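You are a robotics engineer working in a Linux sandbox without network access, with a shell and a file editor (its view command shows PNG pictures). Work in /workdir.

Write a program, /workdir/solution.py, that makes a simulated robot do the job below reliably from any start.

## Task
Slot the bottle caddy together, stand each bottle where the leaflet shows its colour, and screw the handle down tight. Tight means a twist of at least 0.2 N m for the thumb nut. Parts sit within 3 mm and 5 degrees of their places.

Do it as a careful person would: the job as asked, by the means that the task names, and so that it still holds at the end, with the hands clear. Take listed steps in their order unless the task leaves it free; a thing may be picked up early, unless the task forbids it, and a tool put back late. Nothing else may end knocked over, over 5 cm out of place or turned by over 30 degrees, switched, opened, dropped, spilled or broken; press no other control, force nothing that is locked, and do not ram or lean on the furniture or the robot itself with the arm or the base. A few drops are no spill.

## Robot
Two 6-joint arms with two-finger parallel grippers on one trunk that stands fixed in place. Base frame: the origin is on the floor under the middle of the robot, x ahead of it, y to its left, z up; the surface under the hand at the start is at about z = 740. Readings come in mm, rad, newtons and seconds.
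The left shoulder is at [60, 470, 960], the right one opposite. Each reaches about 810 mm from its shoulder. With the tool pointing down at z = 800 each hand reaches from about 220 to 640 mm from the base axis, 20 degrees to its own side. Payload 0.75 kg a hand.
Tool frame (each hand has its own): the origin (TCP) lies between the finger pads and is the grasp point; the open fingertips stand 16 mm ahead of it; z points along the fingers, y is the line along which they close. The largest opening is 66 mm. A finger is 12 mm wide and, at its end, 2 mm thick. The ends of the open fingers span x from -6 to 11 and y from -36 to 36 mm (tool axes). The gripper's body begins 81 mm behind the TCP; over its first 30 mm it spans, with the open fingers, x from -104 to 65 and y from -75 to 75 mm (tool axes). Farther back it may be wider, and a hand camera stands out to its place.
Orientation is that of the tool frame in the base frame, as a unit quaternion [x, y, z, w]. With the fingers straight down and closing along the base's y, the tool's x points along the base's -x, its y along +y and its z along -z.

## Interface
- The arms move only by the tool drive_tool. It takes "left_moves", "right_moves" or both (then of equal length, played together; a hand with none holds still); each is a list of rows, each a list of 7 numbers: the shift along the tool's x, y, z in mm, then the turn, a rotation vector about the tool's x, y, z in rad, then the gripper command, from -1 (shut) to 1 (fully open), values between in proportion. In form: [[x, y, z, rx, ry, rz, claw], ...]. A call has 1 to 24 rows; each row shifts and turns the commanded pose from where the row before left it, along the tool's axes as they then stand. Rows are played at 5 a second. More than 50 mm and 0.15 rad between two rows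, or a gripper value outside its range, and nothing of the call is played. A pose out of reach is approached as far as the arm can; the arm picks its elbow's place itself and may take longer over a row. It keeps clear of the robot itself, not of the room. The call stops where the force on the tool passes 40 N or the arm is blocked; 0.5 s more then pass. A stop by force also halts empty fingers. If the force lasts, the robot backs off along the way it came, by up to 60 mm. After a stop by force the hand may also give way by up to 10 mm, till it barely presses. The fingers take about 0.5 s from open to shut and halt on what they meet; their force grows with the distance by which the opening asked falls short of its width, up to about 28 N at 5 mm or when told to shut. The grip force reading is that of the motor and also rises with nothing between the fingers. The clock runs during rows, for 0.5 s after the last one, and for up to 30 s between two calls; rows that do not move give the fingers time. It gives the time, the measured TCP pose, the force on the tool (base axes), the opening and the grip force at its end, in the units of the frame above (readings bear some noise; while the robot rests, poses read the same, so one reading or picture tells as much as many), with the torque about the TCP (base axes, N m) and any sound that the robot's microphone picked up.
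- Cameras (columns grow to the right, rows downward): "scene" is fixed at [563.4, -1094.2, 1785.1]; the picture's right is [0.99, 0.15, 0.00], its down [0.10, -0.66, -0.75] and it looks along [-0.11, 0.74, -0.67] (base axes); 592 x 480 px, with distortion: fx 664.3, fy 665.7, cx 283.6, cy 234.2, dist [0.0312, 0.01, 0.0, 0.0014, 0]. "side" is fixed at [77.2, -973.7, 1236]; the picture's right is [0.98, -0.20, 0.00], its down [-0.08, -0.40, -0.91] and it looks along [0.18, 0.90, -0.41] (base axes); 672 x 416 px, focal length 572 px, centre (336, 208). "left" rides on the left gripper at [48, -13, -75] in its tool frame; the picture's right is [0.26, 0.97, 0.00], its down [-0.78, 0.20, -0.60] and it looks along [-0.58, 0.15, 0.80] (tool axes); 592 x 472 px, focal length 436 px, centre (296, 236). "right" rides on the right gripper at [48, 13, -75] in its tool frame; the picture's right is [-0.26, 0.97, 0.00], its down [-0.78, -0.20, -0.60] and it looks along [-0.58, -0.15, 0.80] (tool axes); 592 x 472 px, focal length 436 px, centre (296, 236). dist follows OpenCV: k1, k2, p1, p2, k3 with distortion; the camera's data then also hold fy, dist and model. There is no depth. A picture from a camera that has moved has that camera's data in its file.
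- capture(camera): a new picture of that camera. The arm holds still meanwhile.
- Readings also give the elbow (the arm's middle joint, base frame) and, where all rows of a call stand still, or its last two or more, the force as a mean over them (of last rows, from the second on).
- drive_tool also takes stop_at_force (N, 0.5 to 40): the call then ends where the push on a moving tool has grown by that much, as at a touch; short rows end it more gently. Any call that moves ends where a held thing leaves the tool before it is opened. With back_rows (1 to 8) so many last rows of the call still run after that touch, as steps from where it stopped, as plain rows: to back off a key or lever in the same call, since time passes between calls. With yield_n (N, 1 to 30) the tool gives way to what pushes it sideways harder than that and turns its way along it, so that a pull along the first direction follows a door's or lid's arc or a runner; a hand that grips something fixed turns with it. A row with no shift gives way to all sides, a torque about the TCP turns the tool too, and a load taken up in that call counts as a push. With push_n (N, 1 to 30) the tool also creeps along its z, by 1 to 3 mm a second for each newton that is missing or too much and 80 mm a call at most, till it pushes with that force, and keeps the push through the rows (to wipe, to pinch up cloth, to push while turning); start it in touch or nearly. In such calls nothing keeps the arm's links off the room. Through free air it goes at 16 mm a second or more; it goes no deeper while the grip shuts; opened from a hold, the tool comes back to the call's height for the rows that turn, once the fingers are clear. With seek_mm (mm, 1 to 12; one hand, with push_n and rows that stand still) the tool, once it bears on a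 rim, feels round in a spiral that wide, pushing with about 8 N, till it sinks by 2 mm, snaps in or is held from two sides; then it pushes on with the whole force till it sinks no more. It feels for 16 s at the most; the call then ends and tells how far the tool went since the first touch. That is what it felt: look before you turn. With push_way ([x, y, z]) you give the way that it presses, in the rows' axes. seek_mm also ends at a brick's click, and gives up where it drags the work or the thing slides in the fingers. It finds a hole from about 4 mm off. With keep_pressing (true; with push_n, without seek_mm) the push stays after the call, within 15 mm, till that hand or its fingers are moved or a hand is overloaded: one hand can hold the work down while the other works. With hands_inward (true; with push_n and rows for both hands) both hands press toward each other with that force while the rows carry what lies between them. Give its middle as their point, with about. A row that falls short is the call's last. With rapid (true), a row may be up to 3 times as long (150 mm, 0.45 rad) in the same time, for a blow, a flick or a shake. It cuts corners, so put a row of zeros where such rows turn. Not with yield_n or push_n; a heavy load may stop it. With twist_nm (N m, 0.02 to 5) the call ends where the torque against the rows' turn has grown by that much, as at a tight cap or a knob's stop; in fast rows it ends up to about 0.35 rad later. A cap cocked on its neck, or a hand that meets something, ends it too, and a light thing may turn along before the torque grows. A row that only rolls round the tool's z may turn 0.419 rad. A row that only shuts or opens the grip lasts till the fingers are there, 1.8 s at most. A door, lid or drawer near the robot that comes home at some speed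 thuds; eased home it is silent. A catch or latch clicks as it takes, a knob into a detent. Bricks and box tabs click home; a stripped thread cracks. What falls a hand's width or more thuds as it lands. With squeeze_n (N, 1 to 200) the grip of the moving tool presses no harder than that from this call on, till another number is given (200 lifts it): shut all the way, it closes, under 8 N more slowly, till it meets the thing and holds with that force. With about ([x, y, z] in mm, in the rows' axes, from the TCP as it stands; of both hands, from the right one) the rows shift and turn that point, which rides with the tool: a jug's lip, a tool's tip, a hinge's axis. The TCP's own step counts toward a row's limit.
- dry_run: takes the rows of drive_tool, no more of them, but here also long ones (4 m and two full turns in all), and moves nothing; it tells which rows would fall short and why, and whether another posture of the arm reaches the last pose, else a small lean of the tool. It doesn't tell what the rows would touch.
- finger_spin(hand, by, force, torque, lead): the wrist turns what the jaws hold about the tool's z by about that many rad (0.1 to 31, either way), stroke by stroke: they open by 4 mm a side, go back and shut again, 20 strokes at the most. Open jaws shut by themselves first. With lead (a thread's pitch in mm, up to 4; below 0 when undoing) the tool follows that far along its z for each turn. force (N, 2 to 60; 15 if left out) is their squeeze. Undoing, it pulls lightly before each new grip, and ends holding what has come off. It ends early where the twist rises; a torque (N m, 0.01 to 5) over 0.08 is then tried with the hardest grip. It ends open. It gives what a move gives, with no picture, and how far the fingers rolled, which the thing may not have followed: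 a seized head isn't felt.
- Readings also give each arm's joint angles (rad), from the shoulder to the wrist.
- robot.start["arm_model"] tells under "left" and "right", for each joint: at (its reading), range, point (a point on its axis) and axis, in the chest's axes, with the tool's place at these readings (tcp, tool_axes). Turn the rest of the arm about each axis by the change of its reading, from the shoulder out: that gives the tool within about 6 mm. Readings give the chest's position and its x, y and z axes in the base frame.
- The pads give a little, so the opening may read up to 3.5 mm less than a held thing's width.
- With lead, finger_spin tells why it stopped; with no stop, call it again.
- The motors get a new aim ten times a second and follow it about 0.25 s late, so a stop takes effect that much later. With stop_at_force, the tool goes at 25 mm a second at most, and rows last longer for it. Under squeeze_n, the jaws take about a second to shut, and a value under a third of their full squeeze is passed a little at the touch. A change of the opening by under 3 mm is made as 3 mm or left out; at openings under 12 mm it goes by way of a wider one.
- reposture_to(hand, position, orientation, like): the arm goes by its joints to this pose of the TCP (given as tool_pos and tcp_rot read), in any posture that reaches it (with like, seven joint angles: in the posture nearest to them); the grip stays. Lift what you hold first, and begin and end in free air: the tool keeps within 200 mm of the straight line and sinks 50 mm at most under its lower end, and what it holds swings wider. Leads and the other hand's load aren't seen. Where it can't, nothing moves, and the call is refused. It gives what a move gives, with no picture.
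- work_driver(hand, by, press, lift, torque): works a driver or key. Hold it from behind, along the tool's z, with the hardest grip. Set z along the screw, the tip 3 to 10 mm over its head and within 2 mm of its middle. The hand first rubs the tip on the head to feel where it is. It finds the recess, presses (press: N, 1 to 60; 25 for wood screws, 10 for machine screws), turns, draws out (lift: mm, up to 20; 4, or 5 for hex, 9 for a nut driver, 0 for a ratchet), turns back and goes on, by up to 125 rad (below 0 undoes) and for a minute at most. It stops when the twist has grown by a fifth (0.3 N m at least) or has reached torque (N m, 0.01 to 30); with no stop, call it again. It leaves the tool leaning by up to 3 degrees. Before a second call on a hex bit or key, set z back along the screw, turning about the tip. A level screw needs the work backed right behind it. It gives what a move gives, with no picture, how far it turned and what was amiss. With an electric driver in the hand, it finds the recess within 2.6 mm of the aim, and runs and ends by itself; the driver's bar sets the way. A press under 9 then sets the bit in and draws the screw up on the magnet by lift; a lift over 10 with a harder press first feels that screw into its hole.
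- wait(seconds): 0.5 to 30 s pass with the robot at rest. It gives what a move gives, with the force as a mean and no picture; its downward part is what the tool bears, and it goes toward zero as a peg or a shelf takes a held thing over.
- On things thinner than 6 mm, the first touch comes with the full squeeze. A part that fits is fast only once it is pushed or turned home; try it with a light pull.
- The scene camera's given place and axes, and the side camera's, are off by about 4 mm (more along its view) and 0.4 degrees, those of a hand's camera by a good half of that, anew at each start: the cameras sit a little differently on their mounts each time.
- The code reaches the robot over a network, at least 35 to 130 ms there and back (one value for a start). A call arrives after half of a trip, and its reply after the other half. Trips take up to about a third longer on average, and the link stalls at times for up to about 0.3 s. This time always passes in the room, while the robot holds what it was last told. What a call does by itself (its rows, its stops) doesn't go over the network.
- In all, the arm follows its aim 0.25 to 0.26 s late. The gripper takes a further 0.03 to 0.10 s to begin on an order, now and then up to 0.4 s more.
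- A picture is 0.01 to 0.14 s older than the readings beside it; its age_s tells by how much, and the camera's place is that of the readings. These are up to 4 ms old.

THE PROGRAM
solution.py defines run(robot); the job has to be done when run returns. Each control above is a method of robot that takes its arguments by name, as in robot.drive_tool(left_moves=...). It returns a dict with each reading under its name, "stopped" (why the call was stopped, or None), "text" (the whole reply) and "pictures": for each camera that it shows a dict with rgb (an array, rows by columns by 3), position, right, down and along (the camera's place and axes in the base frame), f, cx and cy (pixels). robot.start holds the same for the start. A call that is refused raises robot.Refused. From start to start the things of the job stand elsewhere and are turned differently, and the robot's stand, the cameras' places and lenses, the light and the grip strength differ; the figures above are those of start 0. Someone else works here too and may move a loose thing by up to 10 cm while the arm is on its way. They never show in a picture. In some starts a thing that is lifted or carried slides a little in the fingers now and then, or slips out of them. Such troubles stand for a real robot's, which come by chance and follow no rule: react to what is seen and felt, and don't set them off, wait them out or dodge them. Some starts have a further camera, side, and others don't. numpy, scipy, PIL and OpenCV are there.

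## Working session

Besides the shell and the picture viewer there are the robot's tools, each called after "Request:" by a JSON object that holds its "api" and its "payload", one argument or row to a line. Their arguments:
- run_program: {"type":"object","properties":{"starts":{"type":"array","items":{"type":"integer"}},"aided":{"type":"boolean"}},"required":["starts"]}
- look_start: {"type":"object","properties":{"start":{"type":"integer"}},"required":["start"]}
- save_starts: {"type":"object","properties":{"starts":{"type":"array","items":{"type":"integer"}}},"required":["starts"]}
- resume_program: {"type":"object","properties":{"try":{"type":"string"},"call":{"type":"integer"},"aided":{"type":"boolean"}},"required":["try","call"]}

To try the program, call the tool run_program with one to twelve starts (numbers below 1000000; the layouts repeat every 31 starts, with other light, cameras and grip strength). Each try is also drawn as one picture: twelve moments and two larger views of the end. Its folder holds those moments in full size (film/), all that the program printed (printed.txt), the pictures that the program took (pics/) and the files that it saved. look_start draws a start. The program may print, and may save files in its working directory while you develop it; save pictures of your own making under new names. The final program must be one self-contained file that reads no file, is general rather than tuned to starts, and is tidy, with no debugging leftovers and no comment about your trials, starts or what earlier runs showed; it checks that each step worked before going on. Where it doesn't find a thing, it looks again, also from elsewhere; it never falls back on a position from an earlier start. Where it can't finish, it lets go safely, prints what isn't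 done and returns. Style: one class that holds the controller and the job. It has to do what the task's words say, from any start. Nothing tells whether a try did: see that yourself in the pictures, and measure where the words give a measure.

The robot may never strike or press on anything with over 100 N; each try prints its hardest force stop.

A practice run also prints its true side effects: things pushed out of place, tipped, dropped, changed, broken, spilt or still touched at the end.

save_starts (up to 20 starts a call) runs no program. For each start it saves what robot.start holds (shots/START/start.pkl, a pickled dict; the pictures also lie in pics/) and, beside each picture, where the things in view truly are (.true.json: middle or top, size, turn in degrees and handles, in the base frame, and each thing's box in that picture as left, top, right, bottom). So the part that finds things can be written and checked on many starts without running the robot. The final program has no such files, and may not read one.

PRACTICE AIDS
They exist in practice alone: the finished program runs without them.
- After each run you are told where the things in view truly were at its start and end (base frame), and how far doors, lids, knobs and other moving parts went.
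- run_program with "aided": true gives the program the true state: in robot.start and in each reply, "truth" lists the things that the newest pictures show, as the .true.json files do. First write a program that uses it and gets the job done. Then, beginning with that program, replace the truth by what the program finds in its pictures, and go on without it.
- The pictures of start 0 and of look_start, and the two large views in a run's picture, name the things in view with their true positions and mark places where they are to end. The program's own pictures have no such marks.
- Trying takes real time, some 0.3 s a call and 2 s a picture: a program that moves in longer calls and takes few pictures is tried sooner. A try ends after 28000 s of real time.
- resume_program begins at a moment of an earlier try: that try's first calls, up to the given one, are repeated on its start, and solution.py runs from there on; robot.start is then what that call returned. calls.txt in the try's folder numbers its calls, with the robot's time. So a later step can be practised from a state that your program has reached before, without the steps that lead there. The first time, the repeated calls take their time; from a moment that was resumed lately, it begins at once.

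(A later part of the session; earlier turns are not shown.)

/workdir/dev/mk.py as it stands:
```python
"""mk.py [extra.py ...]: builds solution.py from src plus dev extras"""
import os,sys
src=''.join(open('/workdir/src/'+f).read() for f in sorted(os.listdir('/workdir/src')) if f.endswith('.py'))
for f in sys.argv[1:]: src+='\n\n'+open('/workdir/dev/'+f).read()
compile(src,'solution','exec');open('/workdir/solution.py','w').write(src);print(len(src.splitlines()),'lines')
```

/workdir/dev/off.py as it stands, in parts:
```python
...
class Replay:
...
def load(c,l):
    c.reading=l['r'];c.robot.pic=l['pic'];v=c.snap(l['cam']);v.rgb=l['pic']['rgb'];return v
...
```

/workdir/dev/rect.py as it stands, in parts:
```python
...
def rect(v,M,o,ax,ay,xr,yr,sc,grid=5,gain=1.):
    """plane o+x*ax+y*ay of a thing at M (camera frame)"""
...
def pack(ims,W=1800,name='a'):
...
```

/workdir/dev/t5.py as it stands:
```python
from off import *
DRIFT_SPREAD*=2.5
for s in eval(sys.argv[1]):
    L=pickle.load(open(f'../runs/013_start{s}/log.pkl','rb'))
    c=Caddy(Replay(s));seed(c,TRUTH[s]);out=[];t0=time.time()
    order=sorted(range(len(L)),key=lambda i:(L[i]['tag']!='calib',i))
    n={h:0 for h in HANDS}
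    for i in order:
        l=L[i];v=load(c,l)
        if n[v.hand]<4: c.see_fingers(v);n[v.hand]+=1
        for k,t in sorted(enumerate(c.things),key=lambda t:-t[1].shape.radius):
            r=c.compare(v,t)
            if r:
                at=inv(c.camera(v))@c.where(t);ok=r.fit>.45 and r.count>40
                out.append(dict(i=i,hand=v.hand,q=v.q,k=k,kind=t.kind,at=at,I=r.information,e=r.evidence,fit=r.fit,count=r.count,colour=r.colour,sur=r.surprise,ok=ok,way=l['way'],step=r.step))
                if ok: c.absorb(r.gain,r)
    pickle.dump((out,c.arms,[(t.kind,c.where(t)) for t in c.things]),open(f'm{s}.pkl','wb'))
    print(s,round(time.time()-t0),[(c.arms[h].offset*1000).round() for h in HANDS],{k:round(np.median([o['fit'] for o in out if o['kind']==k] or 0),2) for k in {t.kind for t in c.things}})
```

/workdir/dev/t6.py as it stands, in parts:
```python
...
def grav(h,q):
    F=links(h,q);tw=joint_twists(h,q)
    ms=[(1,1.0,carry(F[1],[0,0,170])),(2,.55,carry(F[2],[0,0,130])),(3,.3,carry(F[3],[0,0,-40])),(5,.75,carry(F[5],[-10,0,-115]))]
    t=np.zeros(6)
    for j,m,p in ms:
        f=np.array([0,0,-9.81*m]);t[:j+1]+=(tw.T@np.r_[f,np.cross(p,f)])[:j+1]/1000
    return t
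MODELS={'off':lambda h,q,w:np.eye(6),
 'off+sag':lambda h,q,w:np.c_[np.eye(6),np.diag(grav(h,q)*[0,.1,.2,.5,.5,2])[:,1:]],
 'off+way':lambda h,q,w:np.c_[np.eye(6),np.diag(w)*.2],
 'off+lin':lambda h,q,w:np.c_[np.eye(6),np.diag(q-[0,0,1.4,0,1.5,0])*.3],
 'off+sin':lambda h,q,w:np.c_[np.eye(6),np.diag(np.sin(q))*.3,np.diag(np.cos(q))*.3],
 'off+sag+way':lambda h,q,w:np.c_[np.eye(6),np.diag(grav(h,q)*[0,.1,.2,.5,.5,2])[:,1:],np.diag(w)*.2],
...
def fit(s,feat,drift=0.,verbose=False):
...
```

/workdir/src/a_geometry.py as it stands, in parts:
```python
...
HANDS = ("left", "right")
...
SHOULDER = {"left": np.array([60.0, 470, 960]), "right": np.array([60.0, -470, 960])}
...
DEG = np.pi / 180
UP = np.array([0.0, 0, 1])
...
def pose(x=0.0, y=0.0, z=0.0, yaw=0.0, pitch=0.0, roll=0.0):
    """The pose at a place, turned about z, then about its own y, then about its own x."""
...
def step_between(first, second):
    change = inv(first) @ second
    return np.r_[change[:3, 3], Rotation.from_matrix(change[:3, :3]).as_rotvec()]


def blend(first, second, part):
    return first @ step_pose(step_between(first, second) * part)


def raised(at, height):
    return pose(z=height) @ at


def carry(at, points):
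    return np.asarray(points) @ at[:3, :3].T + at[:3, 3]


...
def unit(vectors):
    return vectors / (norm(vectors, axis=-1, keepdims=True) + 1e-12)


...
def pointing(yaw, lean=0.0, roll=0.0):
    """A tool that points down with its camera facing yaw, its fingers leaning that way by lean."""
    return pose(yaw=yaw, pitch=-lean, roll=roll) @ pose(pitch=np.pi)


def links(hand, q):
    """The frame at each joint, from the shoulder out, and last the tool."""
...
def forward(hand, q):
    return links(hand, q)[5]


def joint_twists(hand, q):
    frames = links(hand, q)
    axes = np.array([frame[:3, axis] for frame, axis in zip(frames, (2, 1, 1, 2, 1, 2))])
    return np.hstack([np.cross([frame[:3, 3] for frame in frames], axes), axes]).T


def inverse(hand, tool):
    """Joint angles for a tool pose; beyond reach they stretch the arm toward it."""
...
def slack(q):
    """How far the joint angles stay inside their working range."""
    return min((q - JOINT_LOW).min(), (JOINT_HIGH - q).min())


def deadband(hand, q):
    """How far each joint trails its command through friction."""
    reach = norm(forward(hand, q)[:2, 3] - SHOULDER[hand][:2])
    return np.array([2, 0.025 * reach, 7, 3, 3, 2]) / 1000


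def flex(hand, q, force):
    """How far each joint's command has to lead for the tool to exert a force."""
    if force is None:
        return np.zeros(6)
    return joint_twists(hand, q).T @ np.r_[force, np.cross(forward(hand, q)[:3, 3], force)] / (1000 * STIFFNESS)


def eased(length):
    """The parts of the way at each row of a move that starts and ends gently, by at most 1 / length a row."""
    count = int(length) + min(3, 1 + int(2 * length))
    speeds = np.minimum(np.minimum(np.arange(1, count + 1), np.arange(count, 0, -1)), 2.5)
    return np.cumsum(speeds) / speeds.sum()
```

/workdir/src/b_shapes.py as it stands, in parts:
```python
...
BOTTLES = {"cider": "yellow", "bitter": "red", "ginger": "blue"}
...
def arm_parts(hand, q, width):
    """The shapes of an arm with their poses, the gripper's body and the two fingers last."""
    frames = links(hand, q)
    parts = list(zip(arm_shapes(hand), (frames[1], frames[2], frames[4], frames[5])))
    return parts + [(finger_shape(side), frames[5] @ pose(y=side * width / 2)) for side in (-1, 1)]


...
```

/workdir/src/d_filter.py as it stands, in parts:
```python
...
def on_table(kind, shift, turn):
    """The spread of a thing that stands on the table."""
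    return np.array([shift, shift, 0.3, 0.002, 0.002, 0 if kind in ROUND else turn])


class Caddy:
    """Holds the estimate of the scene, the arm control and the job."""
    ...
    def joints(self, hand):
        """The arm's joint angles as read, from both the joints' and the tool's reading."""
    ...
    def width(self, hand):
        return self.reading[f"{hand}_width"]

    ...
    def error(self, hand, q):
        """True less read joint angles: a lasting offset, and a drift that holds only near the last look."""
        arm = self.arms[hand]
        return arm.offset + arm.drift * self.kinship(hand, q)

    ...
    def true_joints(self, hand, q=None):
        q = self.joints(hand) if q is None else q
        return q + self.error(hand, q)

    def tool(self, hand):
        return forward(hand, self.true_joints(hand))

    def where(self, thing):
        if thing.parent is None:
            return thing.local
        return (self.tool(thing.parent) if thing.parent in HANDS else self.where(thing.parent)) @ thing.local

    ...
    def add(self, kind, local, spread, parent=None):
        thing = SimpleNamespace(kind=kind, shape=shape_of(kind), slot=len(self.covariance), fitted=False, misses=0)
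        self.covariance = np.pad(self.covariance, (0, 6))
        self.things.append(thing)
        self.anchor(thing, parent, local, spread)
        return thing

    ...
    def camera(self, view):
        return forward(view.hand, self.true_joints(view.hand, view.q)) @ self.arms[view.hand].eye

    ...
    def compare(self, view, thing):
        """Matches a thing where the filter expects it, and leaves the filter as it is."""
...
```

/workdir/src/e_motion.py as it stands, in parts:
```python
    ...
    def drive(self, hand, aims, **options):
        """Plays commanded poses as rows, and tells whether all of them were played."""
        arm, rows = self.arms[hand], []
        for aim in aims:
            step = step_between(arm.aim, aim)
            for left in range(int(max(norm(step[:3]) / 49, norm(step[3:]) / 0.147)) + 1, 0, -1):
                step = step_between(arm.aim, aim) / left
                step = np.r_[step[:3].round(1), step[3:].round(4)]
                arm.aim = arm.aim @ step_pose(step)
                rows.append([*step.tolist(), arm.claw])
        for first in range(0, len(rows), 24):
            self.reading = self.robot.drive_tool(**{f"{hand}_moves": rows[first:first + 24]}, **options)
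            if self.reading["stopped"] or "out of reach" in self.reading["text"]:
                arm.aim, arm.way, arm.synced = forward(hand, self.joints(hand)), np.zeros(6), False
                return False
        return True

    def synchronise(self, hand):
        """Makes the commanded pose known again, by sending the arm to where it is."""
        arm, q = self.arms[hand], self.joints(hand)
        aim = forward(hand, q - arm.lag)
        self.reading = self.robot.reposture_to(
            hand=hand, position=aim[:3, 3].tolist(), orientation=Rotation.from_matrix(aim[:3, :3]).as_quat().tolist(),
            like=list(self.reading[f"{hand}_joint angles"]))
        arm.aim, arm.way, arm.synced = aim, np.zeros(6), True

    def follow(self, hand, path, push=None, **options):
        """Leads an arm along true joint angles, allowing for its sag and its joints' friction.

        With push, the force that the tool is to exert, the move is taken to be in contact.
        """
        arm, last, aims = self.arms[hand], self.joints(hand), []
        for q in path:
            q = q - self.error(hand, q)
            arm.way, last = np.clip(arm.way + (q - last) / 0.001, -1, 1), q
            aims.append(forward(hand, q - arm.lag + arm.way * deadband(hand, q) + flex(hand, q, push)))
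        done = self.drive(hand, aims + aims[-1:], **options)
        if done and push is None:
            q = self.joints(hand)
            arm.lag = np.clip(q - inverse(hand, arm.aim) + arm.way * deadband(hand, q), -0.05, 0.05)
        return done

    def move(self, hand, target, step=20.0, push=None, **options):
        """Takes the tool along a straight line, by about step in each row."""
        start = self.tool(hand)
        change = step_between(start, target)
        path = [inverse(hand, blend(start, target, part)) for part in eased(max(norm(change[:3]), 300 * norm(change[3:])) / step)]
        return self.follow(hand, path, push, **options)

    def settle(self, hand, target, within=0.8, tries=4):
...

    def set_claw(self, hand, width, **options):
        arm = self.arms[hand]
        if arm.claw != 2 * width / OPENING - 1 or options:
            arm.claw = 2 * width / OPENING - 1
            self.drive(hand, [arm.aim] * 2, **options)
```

```bash
cd /workdir && python - <<'E'
s=open('src/e_motion.py').read()
a=s.index('    def synchronise');b=s.index('    def set_claw')
s=s[:a]+'''    def synchronise(self, hand):
        """Makes the commanded pose known again, by sending the arm to where it is."""
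        arm, q = self.arms[hand], self.joints(hand)
        aim = forward(hand, q - sag(hand, q) - arm.lag)
        self.reading = self.robot.reposture_to(
            hand=hand, position=aim[:3, 3].tolist(), orientation=Rotation.from_matrix(aim[:3, :3]).as_quat().tolist(),
            like=list(self.reading[f"{hand}_joint angles"]))
        arm.aim, arm.goal, arm.way, arm.synced = aim, q, np.zeros(6), True

    def follow(self, hand, path, push=None, **options):
        """Leads an arm along true joint angles, allowing for its sag and its joints' friction.

        With push, the force that the tool is to exert, the move is taken to be in contact.
        """
        arm, aims = self.arms[hand], []
        for q in path:
            q = q - self.error(hand, q)
            arm.way, arm.goal = np.clip(arm.way + (q - arm.goal) / 0.003, -1, 1), q
            aims.append(forward(hand, q - sag(hand, q) - arm.lag + arm.way * deadband(hand, q) + flex(hand, q, push)))
        done = self.drive(hand, aims + aims[-1:], **options)
        if done and push is None:
            arm.lag = np.clip(arm.lag + 0.5 * (self.joints(hand) - arm.goal), -0.04, 0.04)
        return done

    def move(self, hand, target, step=20.0, push=None, **options):
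        """Takes the tool along a straight line, by about step in each row."""
        start = forward(hand, self.true_joints(hand, self.arms[hand].goal))
        change = step_between(start, target)
        parts = eased(max(norm(change[:3]), 300 * norm(change[3:])) / step)
        return self.follow(hand, [inverse(hand, blend(start, target, part)) for part in parts], push, **options)

'''+s[b:]
s=s.replace("arm.aim, arm.way, arm.synced = forward(hand, self.joints(hand)), np.zeros(6), False","arm.goal, arm.way, arm.synced = self.joints(hand), np.zeros(6), False\n                arm.aim = forward(hand, arm.goal)")
open('src/e_motion.py','w').write(s)
s=open('src/a_geometry.py').read()
s=s.replace('''def deadband(hand, q):''','''def sag(hand, q):
    """How far each joint rests beyond its command through the arm's weight."""
    reach = norm(forward(hand, q)[:2, 3] - SHOULDER[hand][:2])
    return np.array([0, 0.02 * reach, 5, 0, 0, 0]) / 1000


def deadband(hand, q):''')
open('src/a_geometry.py','w').write(s)
E
cat > dev/p8.py <<'E'
import pickle
def run(robot):
    c=Caddy(robot);moves=[];rng=np.random.default_rng(int(robot.start['left_tool_pos'][0]*10))
    def note(h,tag): a=c.arms[h];moves.append((h,tag,a.goal.copy(),a.way.copy(),inverse(h,a.aim),c.joints(h),a.lag.copy()))
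    def go(h,T):
        q0,q1=c.arms[h].goal,inverse(h,T)
        n=max(norm(forward(h,q0)[:3,3]-T[:3,3])/45,np.abs(q1-q0).max()/.14)
        if not c.follow(h,[q0+(q1-q0)*u for u in eased(n)]): print('stop',c.reading['text'][-200:]);c.synchronise(h)
        note(h,'far')
    home={h:pose(250,450*s,1100)@pointing(0) for h,s in(('left',1),('right',-1))}
    try:
        for h in HANDS:
            c.synchronise(h);c.move(h,raised(c.tool(h),max(0,1080-c.tool(h)[2,3])),40);go(h,home[h])
        for h,s in(('left',1),('right',-1)):
            n=0
            while n<14:
                T=pose(rng.uniform(230,520),s*rng.uniform(-60,400),rng.uniform(1030,1060))@pointing(rng.uniform(-np.pi,np.pi),rng.uniform(-10,30)*DEG,rng.uniform(-20,20)*DEG)
                q=inverse(h,T)
                if slack(q)<.05 or abs(q[3])>1.3 or (n%2 and q[2]>1): continue
                n+=1;go(h,T);c.move(h,raised(T,-40),20);note(h,'down');T=raised(T,-40)
                c.move(h,raised(T,-10),6);note(h,'short')
                for k in range(2):
                    T=pose(*rng.normal(size=2)*2)@T
                    c.move(h,T,10);note(h,'up');c.move(h,raised(T,-10),6);note(h,'again')
                c.move(h,raised(T,40),20);note(h,'rise')
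            go(h,home[h])
    finally: pickle.dump(moves,open('moves.pkl','wb'))
E
python dev/mk.py p8.py
```

```text
833 lines
```

Request:
{"api": "run_program", "payload": {
  "starts": [7,8,9]
}}

```text
start 7: the program ran to its end; ended at 476 s after 244 calls; force stops 0; side effects: none; picture: runs/014_start7/film.png
truly, at the start (base frame, mm): caddy frame middle [458.0, -24.0, 834.0], turned -86.0 degrees; side board middle [279.0, 288.0, 779.0], turned -85.0 degrees; side board middle [317.0, 291.0, 779.0], turned -85.0 degrees; middle board middle [355.0, 294.0, 779.0], turned -85.0 degrees; cross board middle [393.0, 297.0, 779.0], turned -85.0 degrees; cross board middle [431.0, 300.0, 779.0], turned -85.0 degrees; bitter stubby bottle middle [335.0, -408.0, 812.0], turned 102.0 degrees; bitter stubby bottle middle [527.0, -456.0, 812.0], turned -75.0 degrees; cider stubby bottle middle [569.0, -207.0, 812.0], turned -79.0 degrees; cider stubby bottle middle [285.0, -88.0, 812.0], turned -173.0 degrees; ginger stubby bottle middle [447.0, -216.0, 812.0], turned -84.0 degrees; ginger stubby bottle middle [499.0, -358.0, 812.0], turned -80.0 degrees; handle bar middle [544.0, 263.0, 747.0], turned -85.0 degrees; thumb nut middle [276.0, 109.0, 747.0], turned -36.0 degrees; thumb nut middle [574.0, 78.0, 747.0], turned -166.0 degrees; board stand middle [355.0, 294.0, 751.0], turned -85.0 degrees
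truly, at the end (base frame, mm): caddy frame middle [458.0, -24.0, 834.0], turned -86.0 degrees; side board middle [279.0, 288.0, 779.0], turned -85.0 degrees; side board middle [317.0, 291.0, 779.0], turned -85.0 degrees; middle board middle [355.0, 294.0, 779.0], turned -85.0 degrees; cross board middle [393.0, 297.0, 779.0], turned -85.0 degrees; cross board middle [431.0, 300.0, 779.0], turned -85.0 degrees; bitter stubby bottle middle [335.0, -408.0, 812.0], turned 102.0 degrees; bitter stubby bottle middle [527.0, -456.0, 812.0], turned -75.0 degrees; cider stubby bottle middle [569.0, -207.0, 812.0], turned -79.0 degrees; cider stubby bottle middle [285.0, -88.0, 812.0], turned -173.0 degrees; ginger stubby bottle middle [447.0, -216.0, 812.0], turned -84.0 degrees; ginger stubby bottle middle [499.0, -358.0, 812.0], turned -80.0 degrees; handle bar middle [544.0, 263.0, 747.0], turned -85.0 degrees; thumb nut middle [276.0, 109.0, 747.0], turned -36.0 degrees; thumb nut middle [574.0, 78.0, 747.0], turned -166.0 degrees; board stand middle [355.0, 294.0, 751.0], turned -85.0 degrees

start 8: the program ran to its end; ended at 463 s after 240 calls; force stops 0; side effects: none; picture: runs/014_start8/film.png
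truly, at the start (base frame, mm): caddy frame middle [390.0, 40.0, 834.0], turned -90.0 degrees; side board middle [204.0, 325.0, 779.0], turned -83.0 degrees; side board middle [242.0, 330.0, 779.0], turned -83.0 degrees; middle board middle [280.0, 335.0, 779.0], turned -83.0 degrees; cross board middle [318.0, 339.0, 779.0], turned -83.0 degrees; cross board middle [355.0, 344.0, 779.0], turned -83.0 degrees; bitter stubby bottle middle [442.0, -187.0, 812.0], turned -102.0 degrees; bitter stubby bottle middle [407.0, -434.0, 812.0], turned 153.0 degrees; cider stubby bottle middle [238.0, -324.0, 812.0], turned -56.0 degrees; cider stubby bottle middle [231.0, 55.0, 812.0], turned -37.0 degrees; ginger stubby bottle middle [270.0, -200.0, 812.0], turned 113.0 degrees; ginger stubby bottle middle [447.0, -286.0, 812.0], turned 53.0 degrees; handle bar middle [453.0, 428.0, 747.0], turned 91.0 degrees; thumb nut middle [227.0, -70.0, 747.0], turned -117.0 degrees; thumb nut middle [522.0, -24.0, 747.0], turned 143.0 degrees; leaflet middle [584.0, 455.0, 873.0], turned -89.0 degrees
truly, at the end (base frame, mm): caddy frame middle [390.0, 40.0, 834.0], turned -90.0 degrees; side board middle [204.0, 325.0, 779.0], turned -83.0 degrees; side board middle [242.0, 330.0, 779.0], turned -83.0 degrees; middle board middle [280.0, 335.0, 779.0], turned -83.0 degrees; cross board middle [318.0, 339.0, 779.0], turned -83.0 degrees; cross board middle [355.0, 344.0, 779.0], turned -83.0 degrees; bitter stubby bottle middle [442.0, -187.0, 812.0], turned -102.0 degrees; bitter stubby bottle middle [407.0, -434.0, 812.0], turned 153.0 degrees; cider stubby bottle middle [238.0, -324.0, 812.0], turned -56.0 degrees; cider stubby bottle middle [231.0, 55.0, 812.0], turned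 -37.0 degrees; ginger stubby bottle middle [270.0, -200.0, 812.0], turned 113.0 degrees; ginger stubby bottle middle [447.0, -286.0, 812.0], turned 53.0 degrees; handle bar middle [453.0, 428.0, 747.0], turned 91.0 degrees; thumb nut middle [227.0, -70.0, 747.0], turned -117.0 degrees; thumb nut middle [522.0, -24.0, 747.0], turned 143.0 degrees; board stand middle [280.0, 335.0, 751.0], turned -83.0 degrees

start 9: the program ran to its end; ended at 469 s after 240 calls; force stops 0; side effects: none; picture: runs/014_start9/film.png
truly, at the start (base frame, mm): caddy frame middle [508.0, -108.0, 834.0], turned -176.0 degrees; side board middle [408.0, 200.0, 779.0], turned -108.0 degrees; side board middle [444.0, 188.0, 779.0], turned -108.0 degrees; middle board middle [480.0, 176.0, 779.0], turned -108.0 degrees; cross board middle [516.0, 164.0, 779.0], turned -108.0 degrees; cross board middle [552.0, 152.0, 779.0], turned -108.0 degrees; bitter stubby bottle middle [539.0, -546.0, 812.0], turned 107.0 degrees; bitter stubby bottle middle [591.0, -304.0, 812.0], turned 60.0 degrees; cider stubby bottle middle [338.0, -463.0, 812.0], turned -120.0 degrees; cider stubby bottle middle [477.0, -318.0, 812.0], turned -93.0 degrees; ginger stubby bottle middle [566.0, -444.0, 812.0], turned -106.0 degrees; ginger stubby bottle middle [390.0, -562.0, 812.0], turned -36.0 degrees; handle bar middle [683.0, 285.0, 747.0], turned -90.0 degrees; thumb nut middle [352.0, -292.0, 747.0], turned -87.0 degrees; thumb nut middle [348.0, 53.0, 747.0], turned 40.0 degrees; board stand middle [480.0, 176.0, 751.0], turned -108.0 degrees
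truly, at the end (base frame, mm): caddy frame middle [508.0, -108.0, 834.0], turned -176.0 degrees; side board middle [408.0, 200.0, 779.0], turned -108.0 degrees; side board middle [444.0, 188.0, 779.0], turned -108.0 degrees; middle board middle [480.0, 176.0, 779.0], turned -108.0 degrees; cross board middle [516.0, 164.0, 779.0], turned -108.0 degrees; cross board middle [552.0, 152.0, 779.0], turned -108.0 degrees; bitter stubby bottle middle [539.0, -546.0, 812.0], turned 107.0 degrees; bitter stubby bottle middle [591.0, -304.0, 812.0], turned 60.0 degrees; cider stubby bottle middle [338.0, -463.0, 812.0], turned -120.0 degrees; cider stubby bottle middle [477.0, -318.0, 812.0], turned -93.0 degrees; ginger stubby bottle middle [566.0, -444.0, 812.0], turned -106.0 degrees; ginger stubby bottle middle [390.0, -562.0, 812.0], turned -36.0 degrees; handle bar middle [683.0, 285.0, 747.0], turned -90.0 degrees; thumb nut middle [352.0, -292.0, 747.0], turned -87.0 degrees; thumb nut middle [348.0, 53.0, 747.0], turned 40.0 degrees
```

```bash
cd /workdir/dev && cat > an5.py <<'E'
from off import *
import glob
np.set_printoptions(precision=1,suppress=True,linewidth=190)
D={p[-1]:pickle.load(open(p+'/moves.pkl','rb')) for p in sorted(glob.glob('../runs/014_*'))}
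A=[m for v in D.values() for m in v]
def err(m):
    a,b=forward(m[0],m[2]),forward(m[0],m[5]);d=b[:3,3]-a[:3,3];r=unit((a[:3,3]-SHOULDER[m[0]])*[1,1,0]);return np.r_[d@r,d@np.cross(UP,r),d[2],step_between(a,b)[3:]*1000]
for t in('far','down','short','up','again','rise'):
    E=np.array([err(m) for m in A if m[1]==t]);print(t,'mean',E.mean(0),'sd',E.std(0))
for s,M in D.items():
  for h in HANDS:
    o=[]
    for j in range(6):
        m=[m for m in M if m[0]==h];r=np.array([norm(forward(h,x[2])[:2,3]-SHOULDER[h][:2]) for x in m])/500-1;w=np.array([x[3][j] for x in m]);y=np.array([x[5][j]-x[4][j] for x in m])*1000
        X=np.c_[np.ones(len(m)),r,-w,-w*r];k=np.linalg.lstsq(X,y,rcond=None)[0];o.append(f"{k} {(y-X@k).std():.1f}")
    print(s,h[0],*o)
E
python an5.py
```

```text
far mean [ 0.1  0.1 -0.3 -0.5  1.1 -0.3] sd [1.1 1.3 2.  3.8 4.2 3.4]
down mean [ 0.   0.  -0.7 -0.9  1.1 -0.1] sd [0.8 1.  2.1 4.4 4.  3.4]
short mean [ 0.   0.  -0.2 -0.1  0.5 -0.1] sd [0.7 0.9 1.4 2.8 2.7 2.9]
up mean [ 0.1 -0.  -0.2  0.3  0.1 -0.1] sd [0.5 0.8 1.4 3.3 3.  3.1]
again mean [-0.  -0.   0.6  0.2 -0.2  0.6] sd [0.5 0.6 1.7 3.  2.6 2.9]
rise mean [-0.1 -0.   0.   0.3 -0.2 -0.2] sd [0.7 0.8 1.7 3.6 3.  3.4]
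7 l [ 0.4  0.5  1.3 -0.5] 1.8 [20.5 18.6 14.7 13.9] 3.9 [7.8 4.5 8.5 3.7] 4.7 [-1.9 -4.3  2.6  3.1] 3.3 [1.4 0.6 3.9 5.9] 3.6 [ 2.   1.2  2.7 -0.3] 3.0
7 r [ 0.2 -0.3  0.3 -2.4] 2.2 [19.1 22.8 15.5 15.5] 4.0 [9.7 2.4 9.9 6.6] 7.6 [ 1.  -0.3  2.8 -2.7] 3.4 [-0.8 -1.   4.7  8.4] 5.0 [-1.3 -1.4  2.4 -0.7] 3.2
8 l [-0.6  0.9  1.5 -2.1] 2.3 [18.3 14.4 14.1 13.8] 3.5 [ 9.7 12.6  7.5 10.9] 6.3 [  0.5   1.2   0.2 -10.3] 2.7 [-1.  -3.3  4.3  7.9] 4.3 [ 1.3 -1.1  2.3 -3.2] 3.1
8 r [ 0.6  0.7  1.9 -1.9] 2.7 [18.3 22.7 13.2 12.6] 4.0 [ 9.1 -2.   6.9  3. ] 6.6 [-1.5 -7.5  0.4 -0.7] 3.9 [-0.2  1.2  3.8  4.6] 5.1 [ 0.3 -1.7  2.   8.7] 3.9
9 l [ 0.  -3.2  1.8 -0.1] 2.3 [18.7 19.1 14.7 15.7] 3.6 [8.2 1.5 7.6 0.7] 5.7 [ 0.1 -1.8  1.2 -5. ] 2.8 [ 0.9  0.1  3.6 -0.3] 4.9 [ 0.9 -4.9  2.9 -1.9] 3.3
9 r [ 0.3  2.6  2.1 -1.5] 1.8 [20.4 19.5 13.2  9.7] 3.5 [7.8 5.8 6.8 0.9] 4.9 [-0.4 -4.2  2.6 -2.5] 3.0 [ 1.3  0.8  2.7 -1.1] 4.2 [-0.3 -1.3  2.4 -5.4] 3.0
```

```bash
cd /workdir/dev && sed -i 's/\[0, 0.02 \* reach, 5, 0, 0, 0\]/[0, 0.039 * reach, 9, 0, 0, 0]/; s/\[2, 0.025 \* reach, 7, 3, 3, 2\]/[1.5, 0.028 * reach, 8, 2, 4, 2.5]/' ../src/a_geometry.py && sed -i 's/^OFFSET_SPREAD.*/OFFSET_SPREAD = np.array([0.02, 0.02, 0.025, 0.045, 0.04, 0.045])/; s/^DRIFT_SPREAD.*/DRIFT_SPREAD = np.array([0.0025, 0.0025, 0.0035, 0.003, 0.003, 0.0035])/' ../src/d_filter.py && cat > t4.py <<'E'
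from rect import *
L=pickle.load(open('../runs/012_start0/log.pkl','rb'))
c=Caddy(Replay(0));_,c.arms,_=pickle.load(open('m0.pkl','rb'))
for a in c.arms.values(): a.drift*=0
ims=[]
for i in (18,19,21,22,24):
    v=load(c,L[i]);M=inv(c.camera(v))@c.tool('right');e=inv(M)[:3,3];print(i,e)
    ax=[1,0,0] if abs(e[1])>abs(e[0]) else [0,1,0]
    R=(-130,130);im=rect(v,M,[0,0,0],ax,[0,0,-1],R,(-30,250),2.3,grid=10,gain=1.5)
    for sh,at in arm_parts('right',c.true_joints('right'),c.width('right'))[1:]:
        for k in range(0,len(sh.corners),8):
            P=carry(inv(c.tool('right'))@at,sh.corners[k:k+8]);n=np.cross(ax,[0,0,1.]);P=e+(P-e)*((0-e@n)/((P-e)@n))[:,None]
            u=np.c_[(P@ax-R[0])*2.3,(250+P[:,2])*2.3].astype(int)
            for a,b in [(0,1),(1,2),(2,3),(3,0),(4,5),(5,6),(6,7),(7,4),(0,4),(1,5),(2,6),(3,7)]: cv2.line(im,tuple(u[a]),tuple(u[b]),(0,0,255),1)
    ims.append(im)
pack(ims,1830)
E
python t4.py
```

```text
18 [-279.87 -192.07 -127.03]
19 [-333.88   57.21 -127.45]
21 [  59.81  332.97 -127.81]
22 [ 276.86  194.32 -128.07]
24 [-191.88  278.34 -128.14]
```

View /workdir/view/a.png

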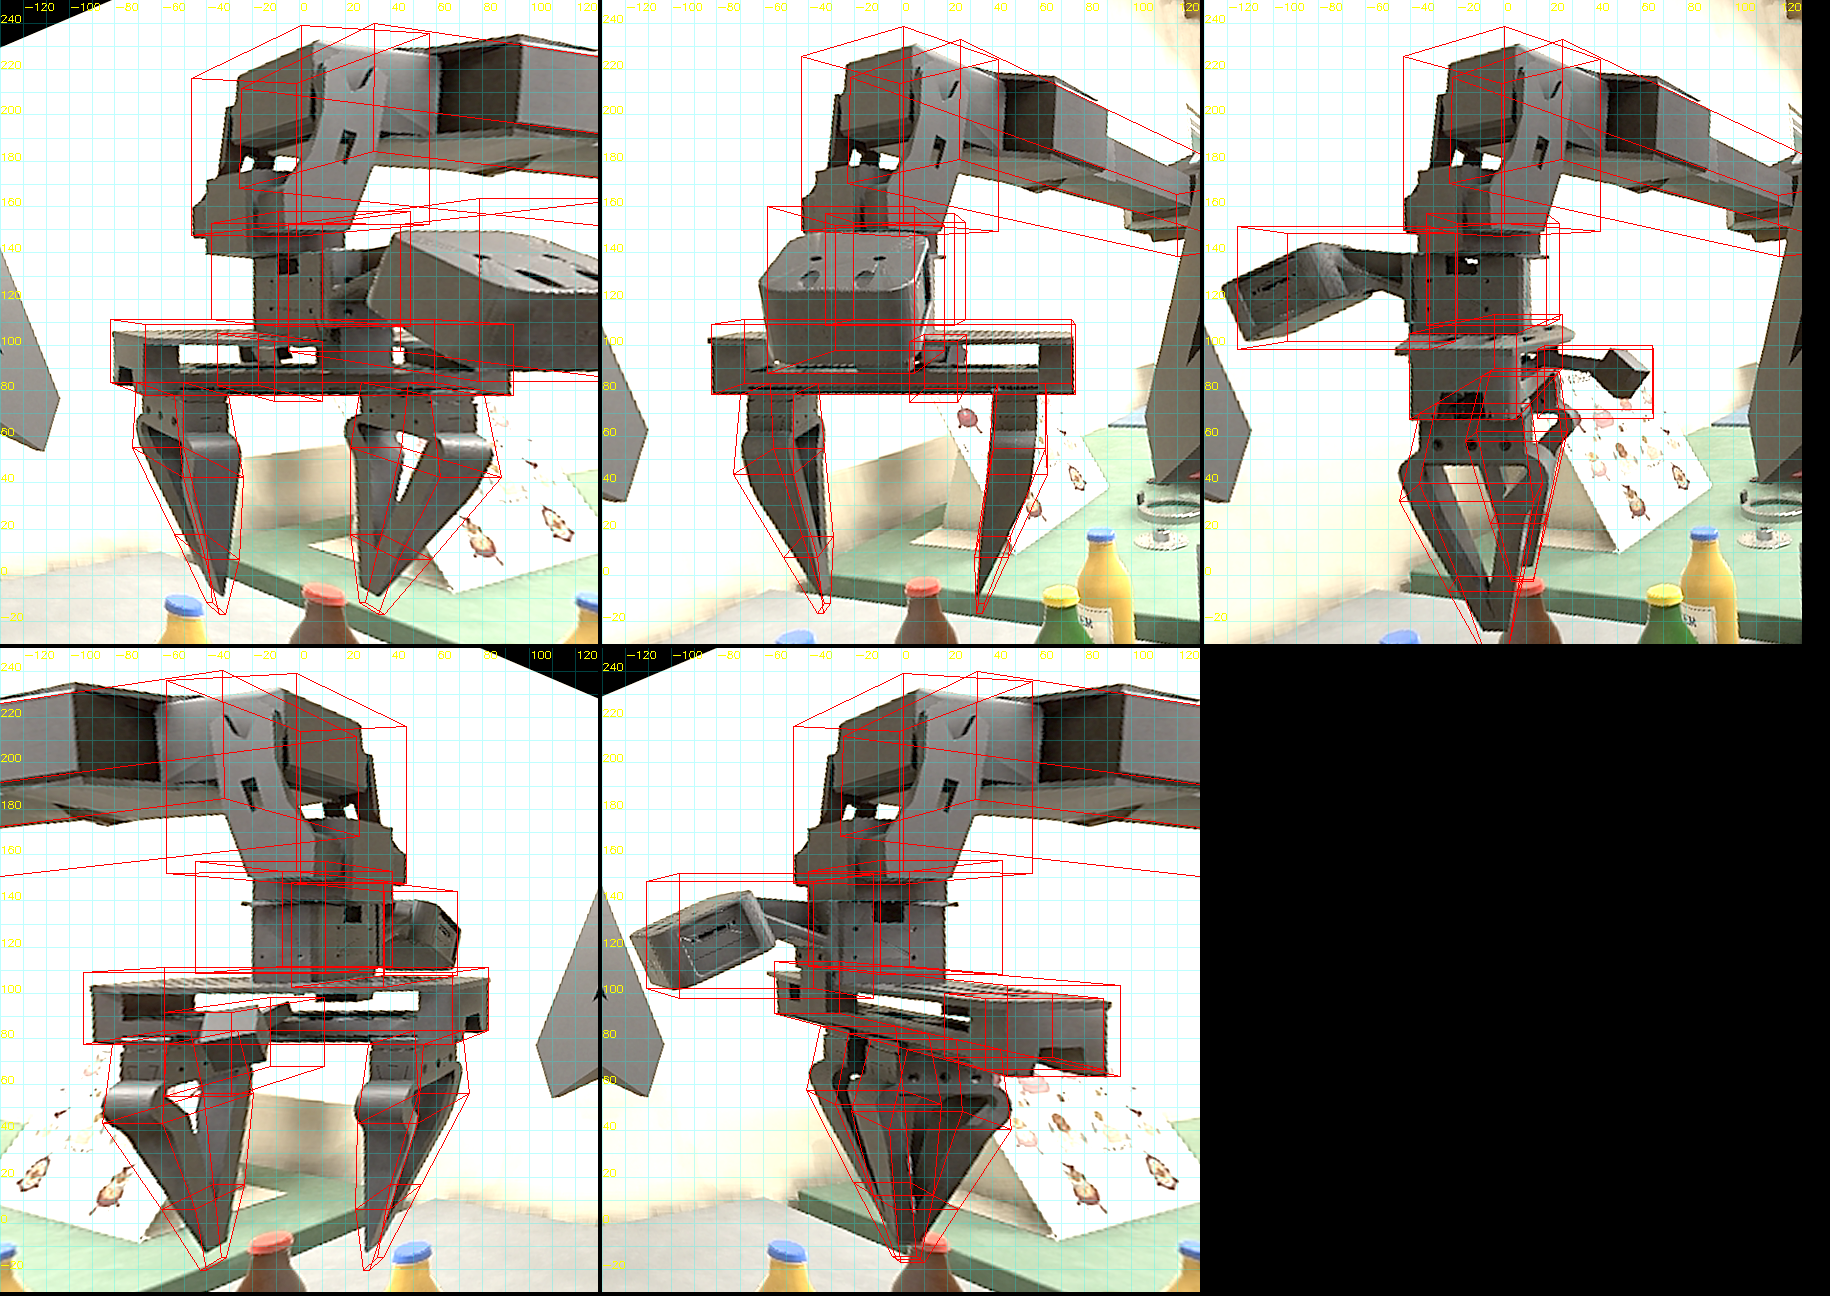

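```bash
cd /workdir/dev && cat > t4.py <<'E'
from rect import *
L=pickle.load(open('../runs/012_start0/log.pkl','rb'))
c=Caddy(Replay(0));_,c.arms,th=pickle.load(open('m0.pkl','rb'))
for a in c.arms.values(): a.drift*=0
ims=[]
for i in (19,21,23):
    v=load(c,L[i]);M=inv(c.camera(v))@c.tool('right');e=inv(M)[:3,3];print(i,e,L[i]['pic'].get('age_s'))
    ax=[1,0,0] if abs(e[1])>abs(e[0]) else [0,1,0]
    ims.append(rect(v,M,[0,0,0],ax,[0,0,-1],(-60,70),(-35,110),4.5,grid=10,gain=1.))
pack(ims,1830)
for k,T in th:
    if k in BOTTLES:
        t=c.add(k,T,on_table(k,1,0))
c.covariance[:36,:36]*=.05
for t in c.things:
    r=c.compare(v,t)
    if r: print(t.kind,c.where(t)[:3,3],r.fit,r.count,r.step)
E
python t4.py
```

```text
19 [-333.88   57.21 -127.45] 0.047
21 [  59.81  332.97 -127.81] 0.042
23 [ 276.6   194.61 -127.43] 0.037
bitter [ 408.19 -331.78  740.19] 0.7816462803217945 114 [-0.44 -3.53  4.85 -0.01  0.   -0.  ]
cider [ 286.65 -319.14  739.97] 0.7651026143641843 106 [-1.85 -3.66  4.82 -0.01  0.   -0.  ]
cider [ 301.91 -193.63  740.05] 0.8074420564988396 78 [-1.88 -3.83  4.53 -0.01  0.   -0.  ]
ginger [ 466.37 -220.51  740.07] 0.686868494550315 126 [-0.62 -3.2   5.38 -0.01  0.   -0.  ]
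ginger [ 271.09 -480.27  740.01] 0.7185274411570752 138 [-2.43 -2.45  5.42 -0.   -0.01 -0.01]
```

View /workdir/view/a.png

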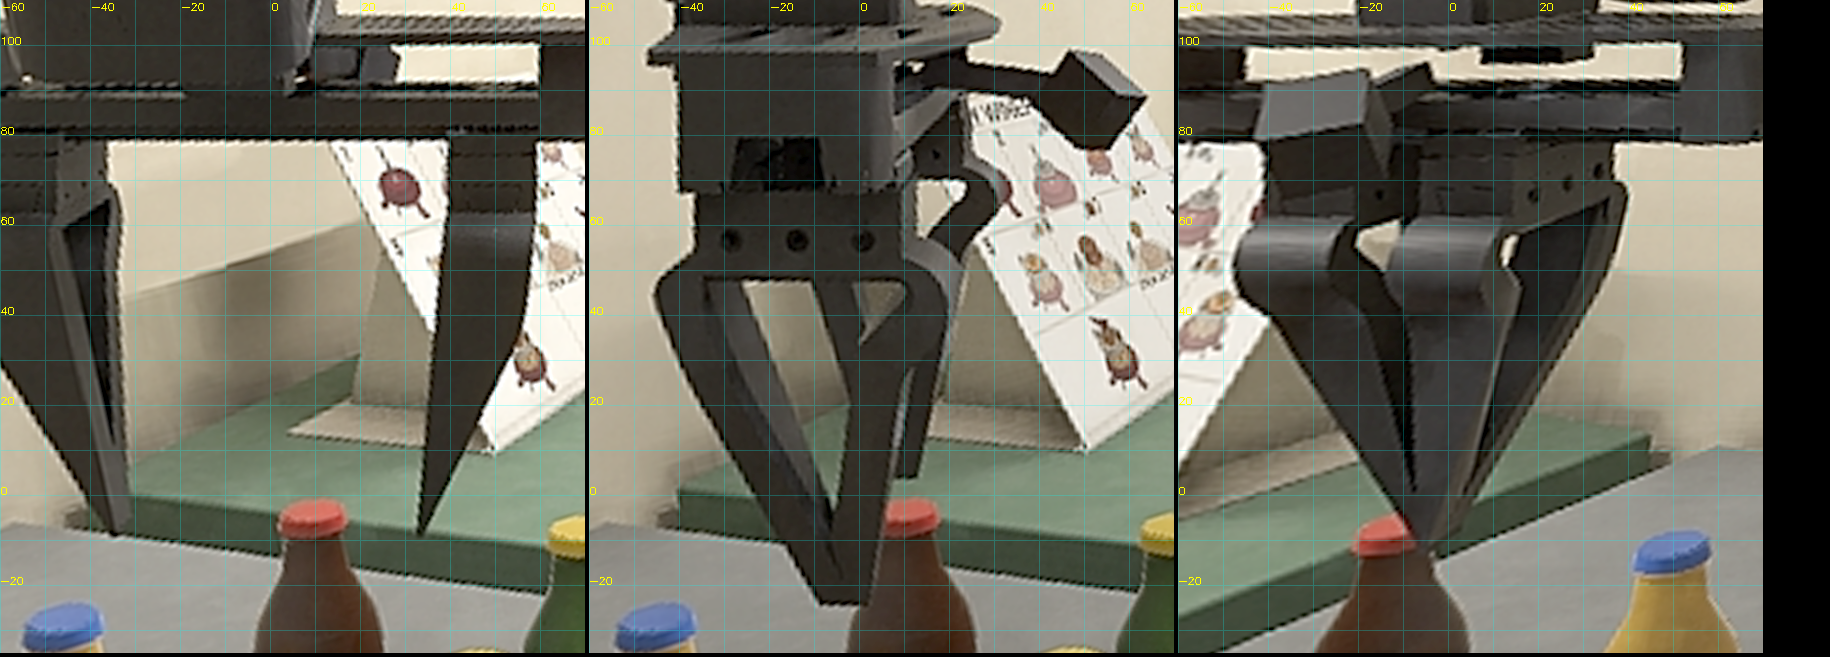

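```bash
cd /workdir/dev && sed -i 's/^DRIFT_SPREAD\*=2.5/DRIFT_SPREAD*=1.7/' t5.py && (OMP_NUM_THREADS=1 python t5.py "[0,1,2]" & OMP_NUM_THREADS=1 python t5.py "[4,5,6]"; wait) >/dev/null; cat > t8.py <<'E'
from t6 import *
mid=np.array([0,0,1.4,0,1.5,0])
F={'lin':lambda h,q,w:np.diag(q-mid)*.3,'sin':lambda h,q,w:np.c_[np.diag(np.sin(q))*.3,np.diag(np.cos(q))*.3],
'sin2':lambda h,q,w:np.c_[np.diag(np.sin(2*q))*.15,np.diag(np.cos(2*q))*.15],
'sag':lambda h,q,w:np.diag(grav(h,q)*[0,.1,.2,.5,.5,2])[:,1:],'way':lambda h,q,w:np.diag(w)*.1,
'cross':lambda h,q,w:np.hstack([np.eye(6)*x*.15 for x in q-mid])}
for combo in ['','lin','sin','lin sag','sin sag','lin sin','sin sin2','sin sag way','lin sag way','cross']:
    f=lambda h,q,w:np.hstack([np.eye(6)]+[F[k](h,q,w) for k in combo.split()])
    R=[fit(s,f) for s in(0,1,2,4,5,6)];print(f'{combo:12}',np.array([r[0] for r in R]),np.array([r[4][0,2] for r in R]))
    if combo=='lin sag way':
        X=np.vstack([r[1][:,:-6] for r in R])*1000;print(X.mean(0).round(),X.std(0).round(),sep='\n')
print('free',[round(fit(s,MODELS['off'],.01)[0],2) for s in(0,1,2,4,5,6)])
E
OMP_NUM_THREADS=1 python t8.py
```

```text
             [ 7.96  6.66 13.43  5.26  9.31  6.23] [ 0.05  0.87 -0.4   0.85  0.35 -0.73]
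lin          [5.14 5.95 9.54 4.32 5.29 5.32] [-0.12  0.84 -0.47  0.74  0.05 -0.46]
sin          [4.85 5.64 8.3  3.86 5.   4.72] [-0.12  0.83 -0.4   0.68  0.05 -0.34]
lin sag      [4.84 5.67 9.11 4.06 4.9  4.73] [-0.11  0.83 -0.4   0.66  0.12 -0.33]
sin sag      [4.45 5.36 7.94 3.66 4.67 4.5 ] [-0.1   0.83 -0.34  0.63  0.13 -0.3 ]
lin sin      [4.75 5.44 8.   3.78 4.48 4.62] [-0.12  0.84 -0.39  0.69  0.07 -0.32]
sin sin2     [4.61 5.14 7.87 3.74 4.27 4.51] [-0.1   0.82 -0.36  0.69  0.09 -0.31]
sin sag way  [3.89 4.87 7.35 3.52 4.4  4.29] [-0.14  0.85 -0.32  0.62  0.13 -0.25]
lin sag way  [4.4  5.07 8.31 3.78 4.65 4.5 ] [-0.12  0.85 -0.37  0.65  0.12 -0.28]
[  4.   1.   1.   3.   1.  -4.  -6. -16.   8.   5.   6.  -2.  10.  -8.   2.   1.  11.  -0.  -1.  -1.   0.  -1.   0.]
[17.  6. 13. 44. 22. 31.  7. 16.  8. 19.  9.  2. 10. 19. 21.  9. 14.  2.  2.  3.  2.  2.  3.]
cross        [2.76 4.24 4.93 2.59 2.78 3.39] [0.47 0.51 0.28 0.59 0.46 0.18]
free [np.float64(1.46), np.float64(2.29), np.float64(2.9), np.float64(1.33), np.float64(1.59), np.float64(2.04)]
```

```bash
cd /workdir/dev && python - <<'E'
import pickle,numpy as np
A=[]
for s in range(40):
    st=pickle.load(open(f'../shots/{s}/start.pkl','rb'))
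    if s==0: print([k for k in st])
    ch=st.get('chest') or {}
    A.append([*st['pictures']['left']['rgb'].shape[:2],st['pictures']['left']['f'],st['pictures']['right']['f'],'dist' in st['pictures']['left']])
    if s<4: print([l for l in st['text'].splitlines() if 'chest' in l])
print({tuple(a) for a in A})
T=pickle.load(open('truth.pkl','rb'));print({tuple(t['foot_top_z']) for s in T for t in T[s] if 'frame' in t['name']})
E
cat > t8.py <<'E'
from t6 import *
mid=np.array([0,0,1.4,0,1.5,0])
def eq(h,q,tw): return np.linalg.solve(joint_twists(h,q),np.array(tw).T)
def lens(h,q,w):
    L=links(h,q);return eq(h,q,[np.r_[L[k][:3,2]*50,0,0,0] for k in(1,2,4)])
def tilts(h,q,w):
    L=links(h,q);return eq(h,q,[np.r_[np.cross(L[k][:3,3],L[k][:3,a]),L[k][:3,a]]*.2 for k,a in((0,0),(1,0),(1,2),(2,0),(4,0))])
F={'lin':lambda h,q,w:np.diag(q-mid)*.3,'sin':lambda h,q,w:np.c_[np.diag(np.sin(q))*.3,np.diag(np.cos(q))*.3],
'sag':lambda h,q,w:np.diag(grav(h,q)*[0,.1,.2,.5,.5,2])[:,1:],'way':lambda h,q,w:np.diag(w)*.1,
'shift':lambda h,q,w:eq(h,q,np.eye(6)[:3]*50),'lens':lens,'tilts':tilts,
'base':lambda h,q,w:eq(h,q,[np.r_[np.cross(SHOULDER[h],a),a]*.15 for a in np.eye(3)[:2]]),
'cross':lambda h,q,w:np.hstack([np.eye(6)*x*.15 for x in q-mid])}
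for combo in ['shift','lens','base','tilts','lin shift','lin lens','lin base','lin tilts','lin shift lens base tilts sag way']:
    f=lambda h,q,w:np.hstack([np.eye(6)]+[F[k](h,q,w) for k in combo.split()])
    R=[fit(s,f) for s in(0,1,2,4,5,6)];print(f'{combo:12}',np.array([r[0] for r in R]),np.array([r[4][0,2] for r in R]))
    X=np.vstack([r[1][:,6:-6] for r in R])*1000
    if combo in('shift','lens','base','tilts'): print(X.T.round().astype(int))
E
OMP_NUM_THREADS=1 python t8.py
```

```text
['stopped', 'text', 't', 'left_tool_pos', 'left_tcp_rot', 'left_contact_force', 'left_moment', 'left_width', 'left_grip_force', 'left_joint angles', 'left_elbow', 'right_tool_pos', 'right_tcp_rot', 'right_contact_force', 'right_moment', 'right_width', 'right_grip_force', 'right_joint angles', 'right_elbow', 'chest position', 'chest axes', 'pictures', 'arm_model']
['chest position: [-0.0, 0.2, 960.2]', 'chest axes: [[1.0, 0.0, 0.0], [0.0, 1.0, 0.0], [0.0, 0.0, 1.0]]']
['chest position: [-0.1, -0.1, 960.0]', 'chest axes: [[1.0, 0.0, 0.0], [0.0, 1.0, 0.0], [0.0, 0.0, 1.0]]']
['chest position: [0.0, -0.0, 959.9]', 'chest axes: [[1.0, -0.0001, 0.0], [0.0001, 1.0, 0.0], [0.0, 0.0, 1.0]]']
['chest position: [-0.0, 0.0, 960.1]', 'chest axes: [[1.0, -0.0001, 0.0], [0.0001, 1.0, 0.0], [0.0, 0.0, 1.0]]']
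{(472, 592, 436.2, 436.2, False)}
{(740.0, 928.0)}
shift        [3.6  6.3  7.43 4.6  3.21 4.59] [0.42 0.68 0.15 0.45 0.57 0.01]
[[ 86   5  -8 -94  68 -60 -55  44 130  85  10  -9]
 [-71  12 -57 -46 -64  34 -10  18 -86   5   5  13]
 [  5   3 -23 -12  27  38 -30 -55  51  -3  74  59]]
lens         [4.87 6.41 9.26 4.58 6.01 6.15] [ 0.49  0.83  0.05  0.92  0.61 -0.63]
[[ 18  32   2  -7  19  53  13  -4  31  28   4  10]
 [ 30  23 -12  11  35   5  26   8  24  34   1  -1]
 [ -3  20   7   7  -6  40  14  16   2  37   5 -19]]
base         [ 7.46  5.56 11.06  3.32  7.94  4.42] [0.27 0.43 0.49 0.39 0.5  0.42]
[[  0  23   3   1  11  40 -10   3 -48   9   2   5]
 [-29 -13   1  57 -30 -81  66 -10 -58  -8 -62 -57]]
tilts        [ 6.05  6.25 11.28  4.81  6.77  5.64] [ 0.2   0.83 -0.44  0.85  0.46 -0.52]
[[ 23 -13   7  20  20 -15  -4 -15  18 -26  17 -16]
 [ -9  11   1  15  -5  22   2   0 -23   6   9  -6]
 [ -1  -3   6 -17  -6   6  -5   7   3   7  -4   7]
 [-15   7   1  12  -5  13   6  10 -33   4  18  -4]
 [  3  12   7  16   2  10   2 -17   2  -5   7  -8]]
lin shift    [3.02 5.76 6.46 4.   2.81 4.43] [0.45 0.74 0.11 0.58 0.55 0.02]
lin lens     [3.64 5.8  7.62 3.86 3.74 4.81] [ 0.48  0.77  0.01  0.71  0.51 -0.16]
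lin base     [4.5  5.14 7.62 2.86 4.84 4.28] [0.35 0.44 0.38 0.47 0.3  0.4 ]
lin tilts    [4.14 5.73 8.42 4.2  4.17 4.76] [ 0.17  0.84 -0.35  0.69  0.21 -0.25]
lin shift lens base tilts sag way [2.19 4.03 5.02 2.42 2.31 3.54] [0.29 0.51 0.38 0.47 0.44 0.4 ]
```

```bash
cd /workdir/dev && sed -i "s/^for combo in .*/for combo in ['shift base','lin shift base','sag shift base','sin shift base','lin sag shift base','sag way shift base','lin lens shift base','sin sag way shift base']:/; s/if combo in('shift','lens','base','tilts')/if combo in('lin shift base',)/" t8.py && OMP_NUM_THREADS=1 python t8.py
```

```text
shift base   [3.09 5.42 6.43 3.01 3.07 4.31] [0.35 0.52 0.4  0.36 0.49 0.44]
lin shift base [2.72 4.98 5.98 2.75 2.69 4.18] [0.35 0.52 0.37 0.48 0.46 0.43]
[[ -3   5  -6  -2   0  -5   0   8  -8  -4  -1  -1]
 [ -1   5  -1   5  -2  12   2   0   1  -3   1   1]
 [  5  -2   2   5   4   8   4   0  10   2   1   2]
 [  2  -4  -7   3  -2   1   3   1   5   3   4   3]
 [  4  -1  -1   2   4   4   2  -3   7   3   0   2]
 [  1   1   0   1   0  -1   0   1  -1  -1   1   0]
 [ 76   1 -26 -89  49 -52 -37  39 130  72 -12 -43]
 [-48  54 -49 -48 -74  23   4  29 -55   5   3  13]
 [ 32 -17  16   8  29  -4  -5 -21  81   4  26  -2]
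 [ 28  -1   1   1  28  -2  -2   1  11   2  13   2]
 [  8  16  -3  55   1 -28  65 -14   0  15 -45 -47]]
sag shift base [2.9  5.09 6.07 2.88 2.97 4.19] [0.32 0.43 0.38 0.4  0.48 0.37]
sin shift base [2.54 4.74 5.62 2.47 2.62 3.86] [0.36 0.52 0.36 0.44 0.45 0.41]
lin sag shift base [2.6  4.77 5.84 2.68 2.51 3.99] [0.28 0.49 0.38 0.49 0.46 0.4 ]
sag way shift base [2.71 4.61 5.4  2.7  2.75 4.08] [0.28 0.44 0.38 0.42 0.46 0.38]
lin lens shift base [2.64 4.81 5.91 2.7  2.68 4.07] [0.34 0.54 0.38 0.47 0.46 0.4 ]
sin sag way shift base [2.18 4.03 5.02 2.34 2.35 3.62] [0.29 0.51 0.37 0.44 0.42 0.4 ]
```

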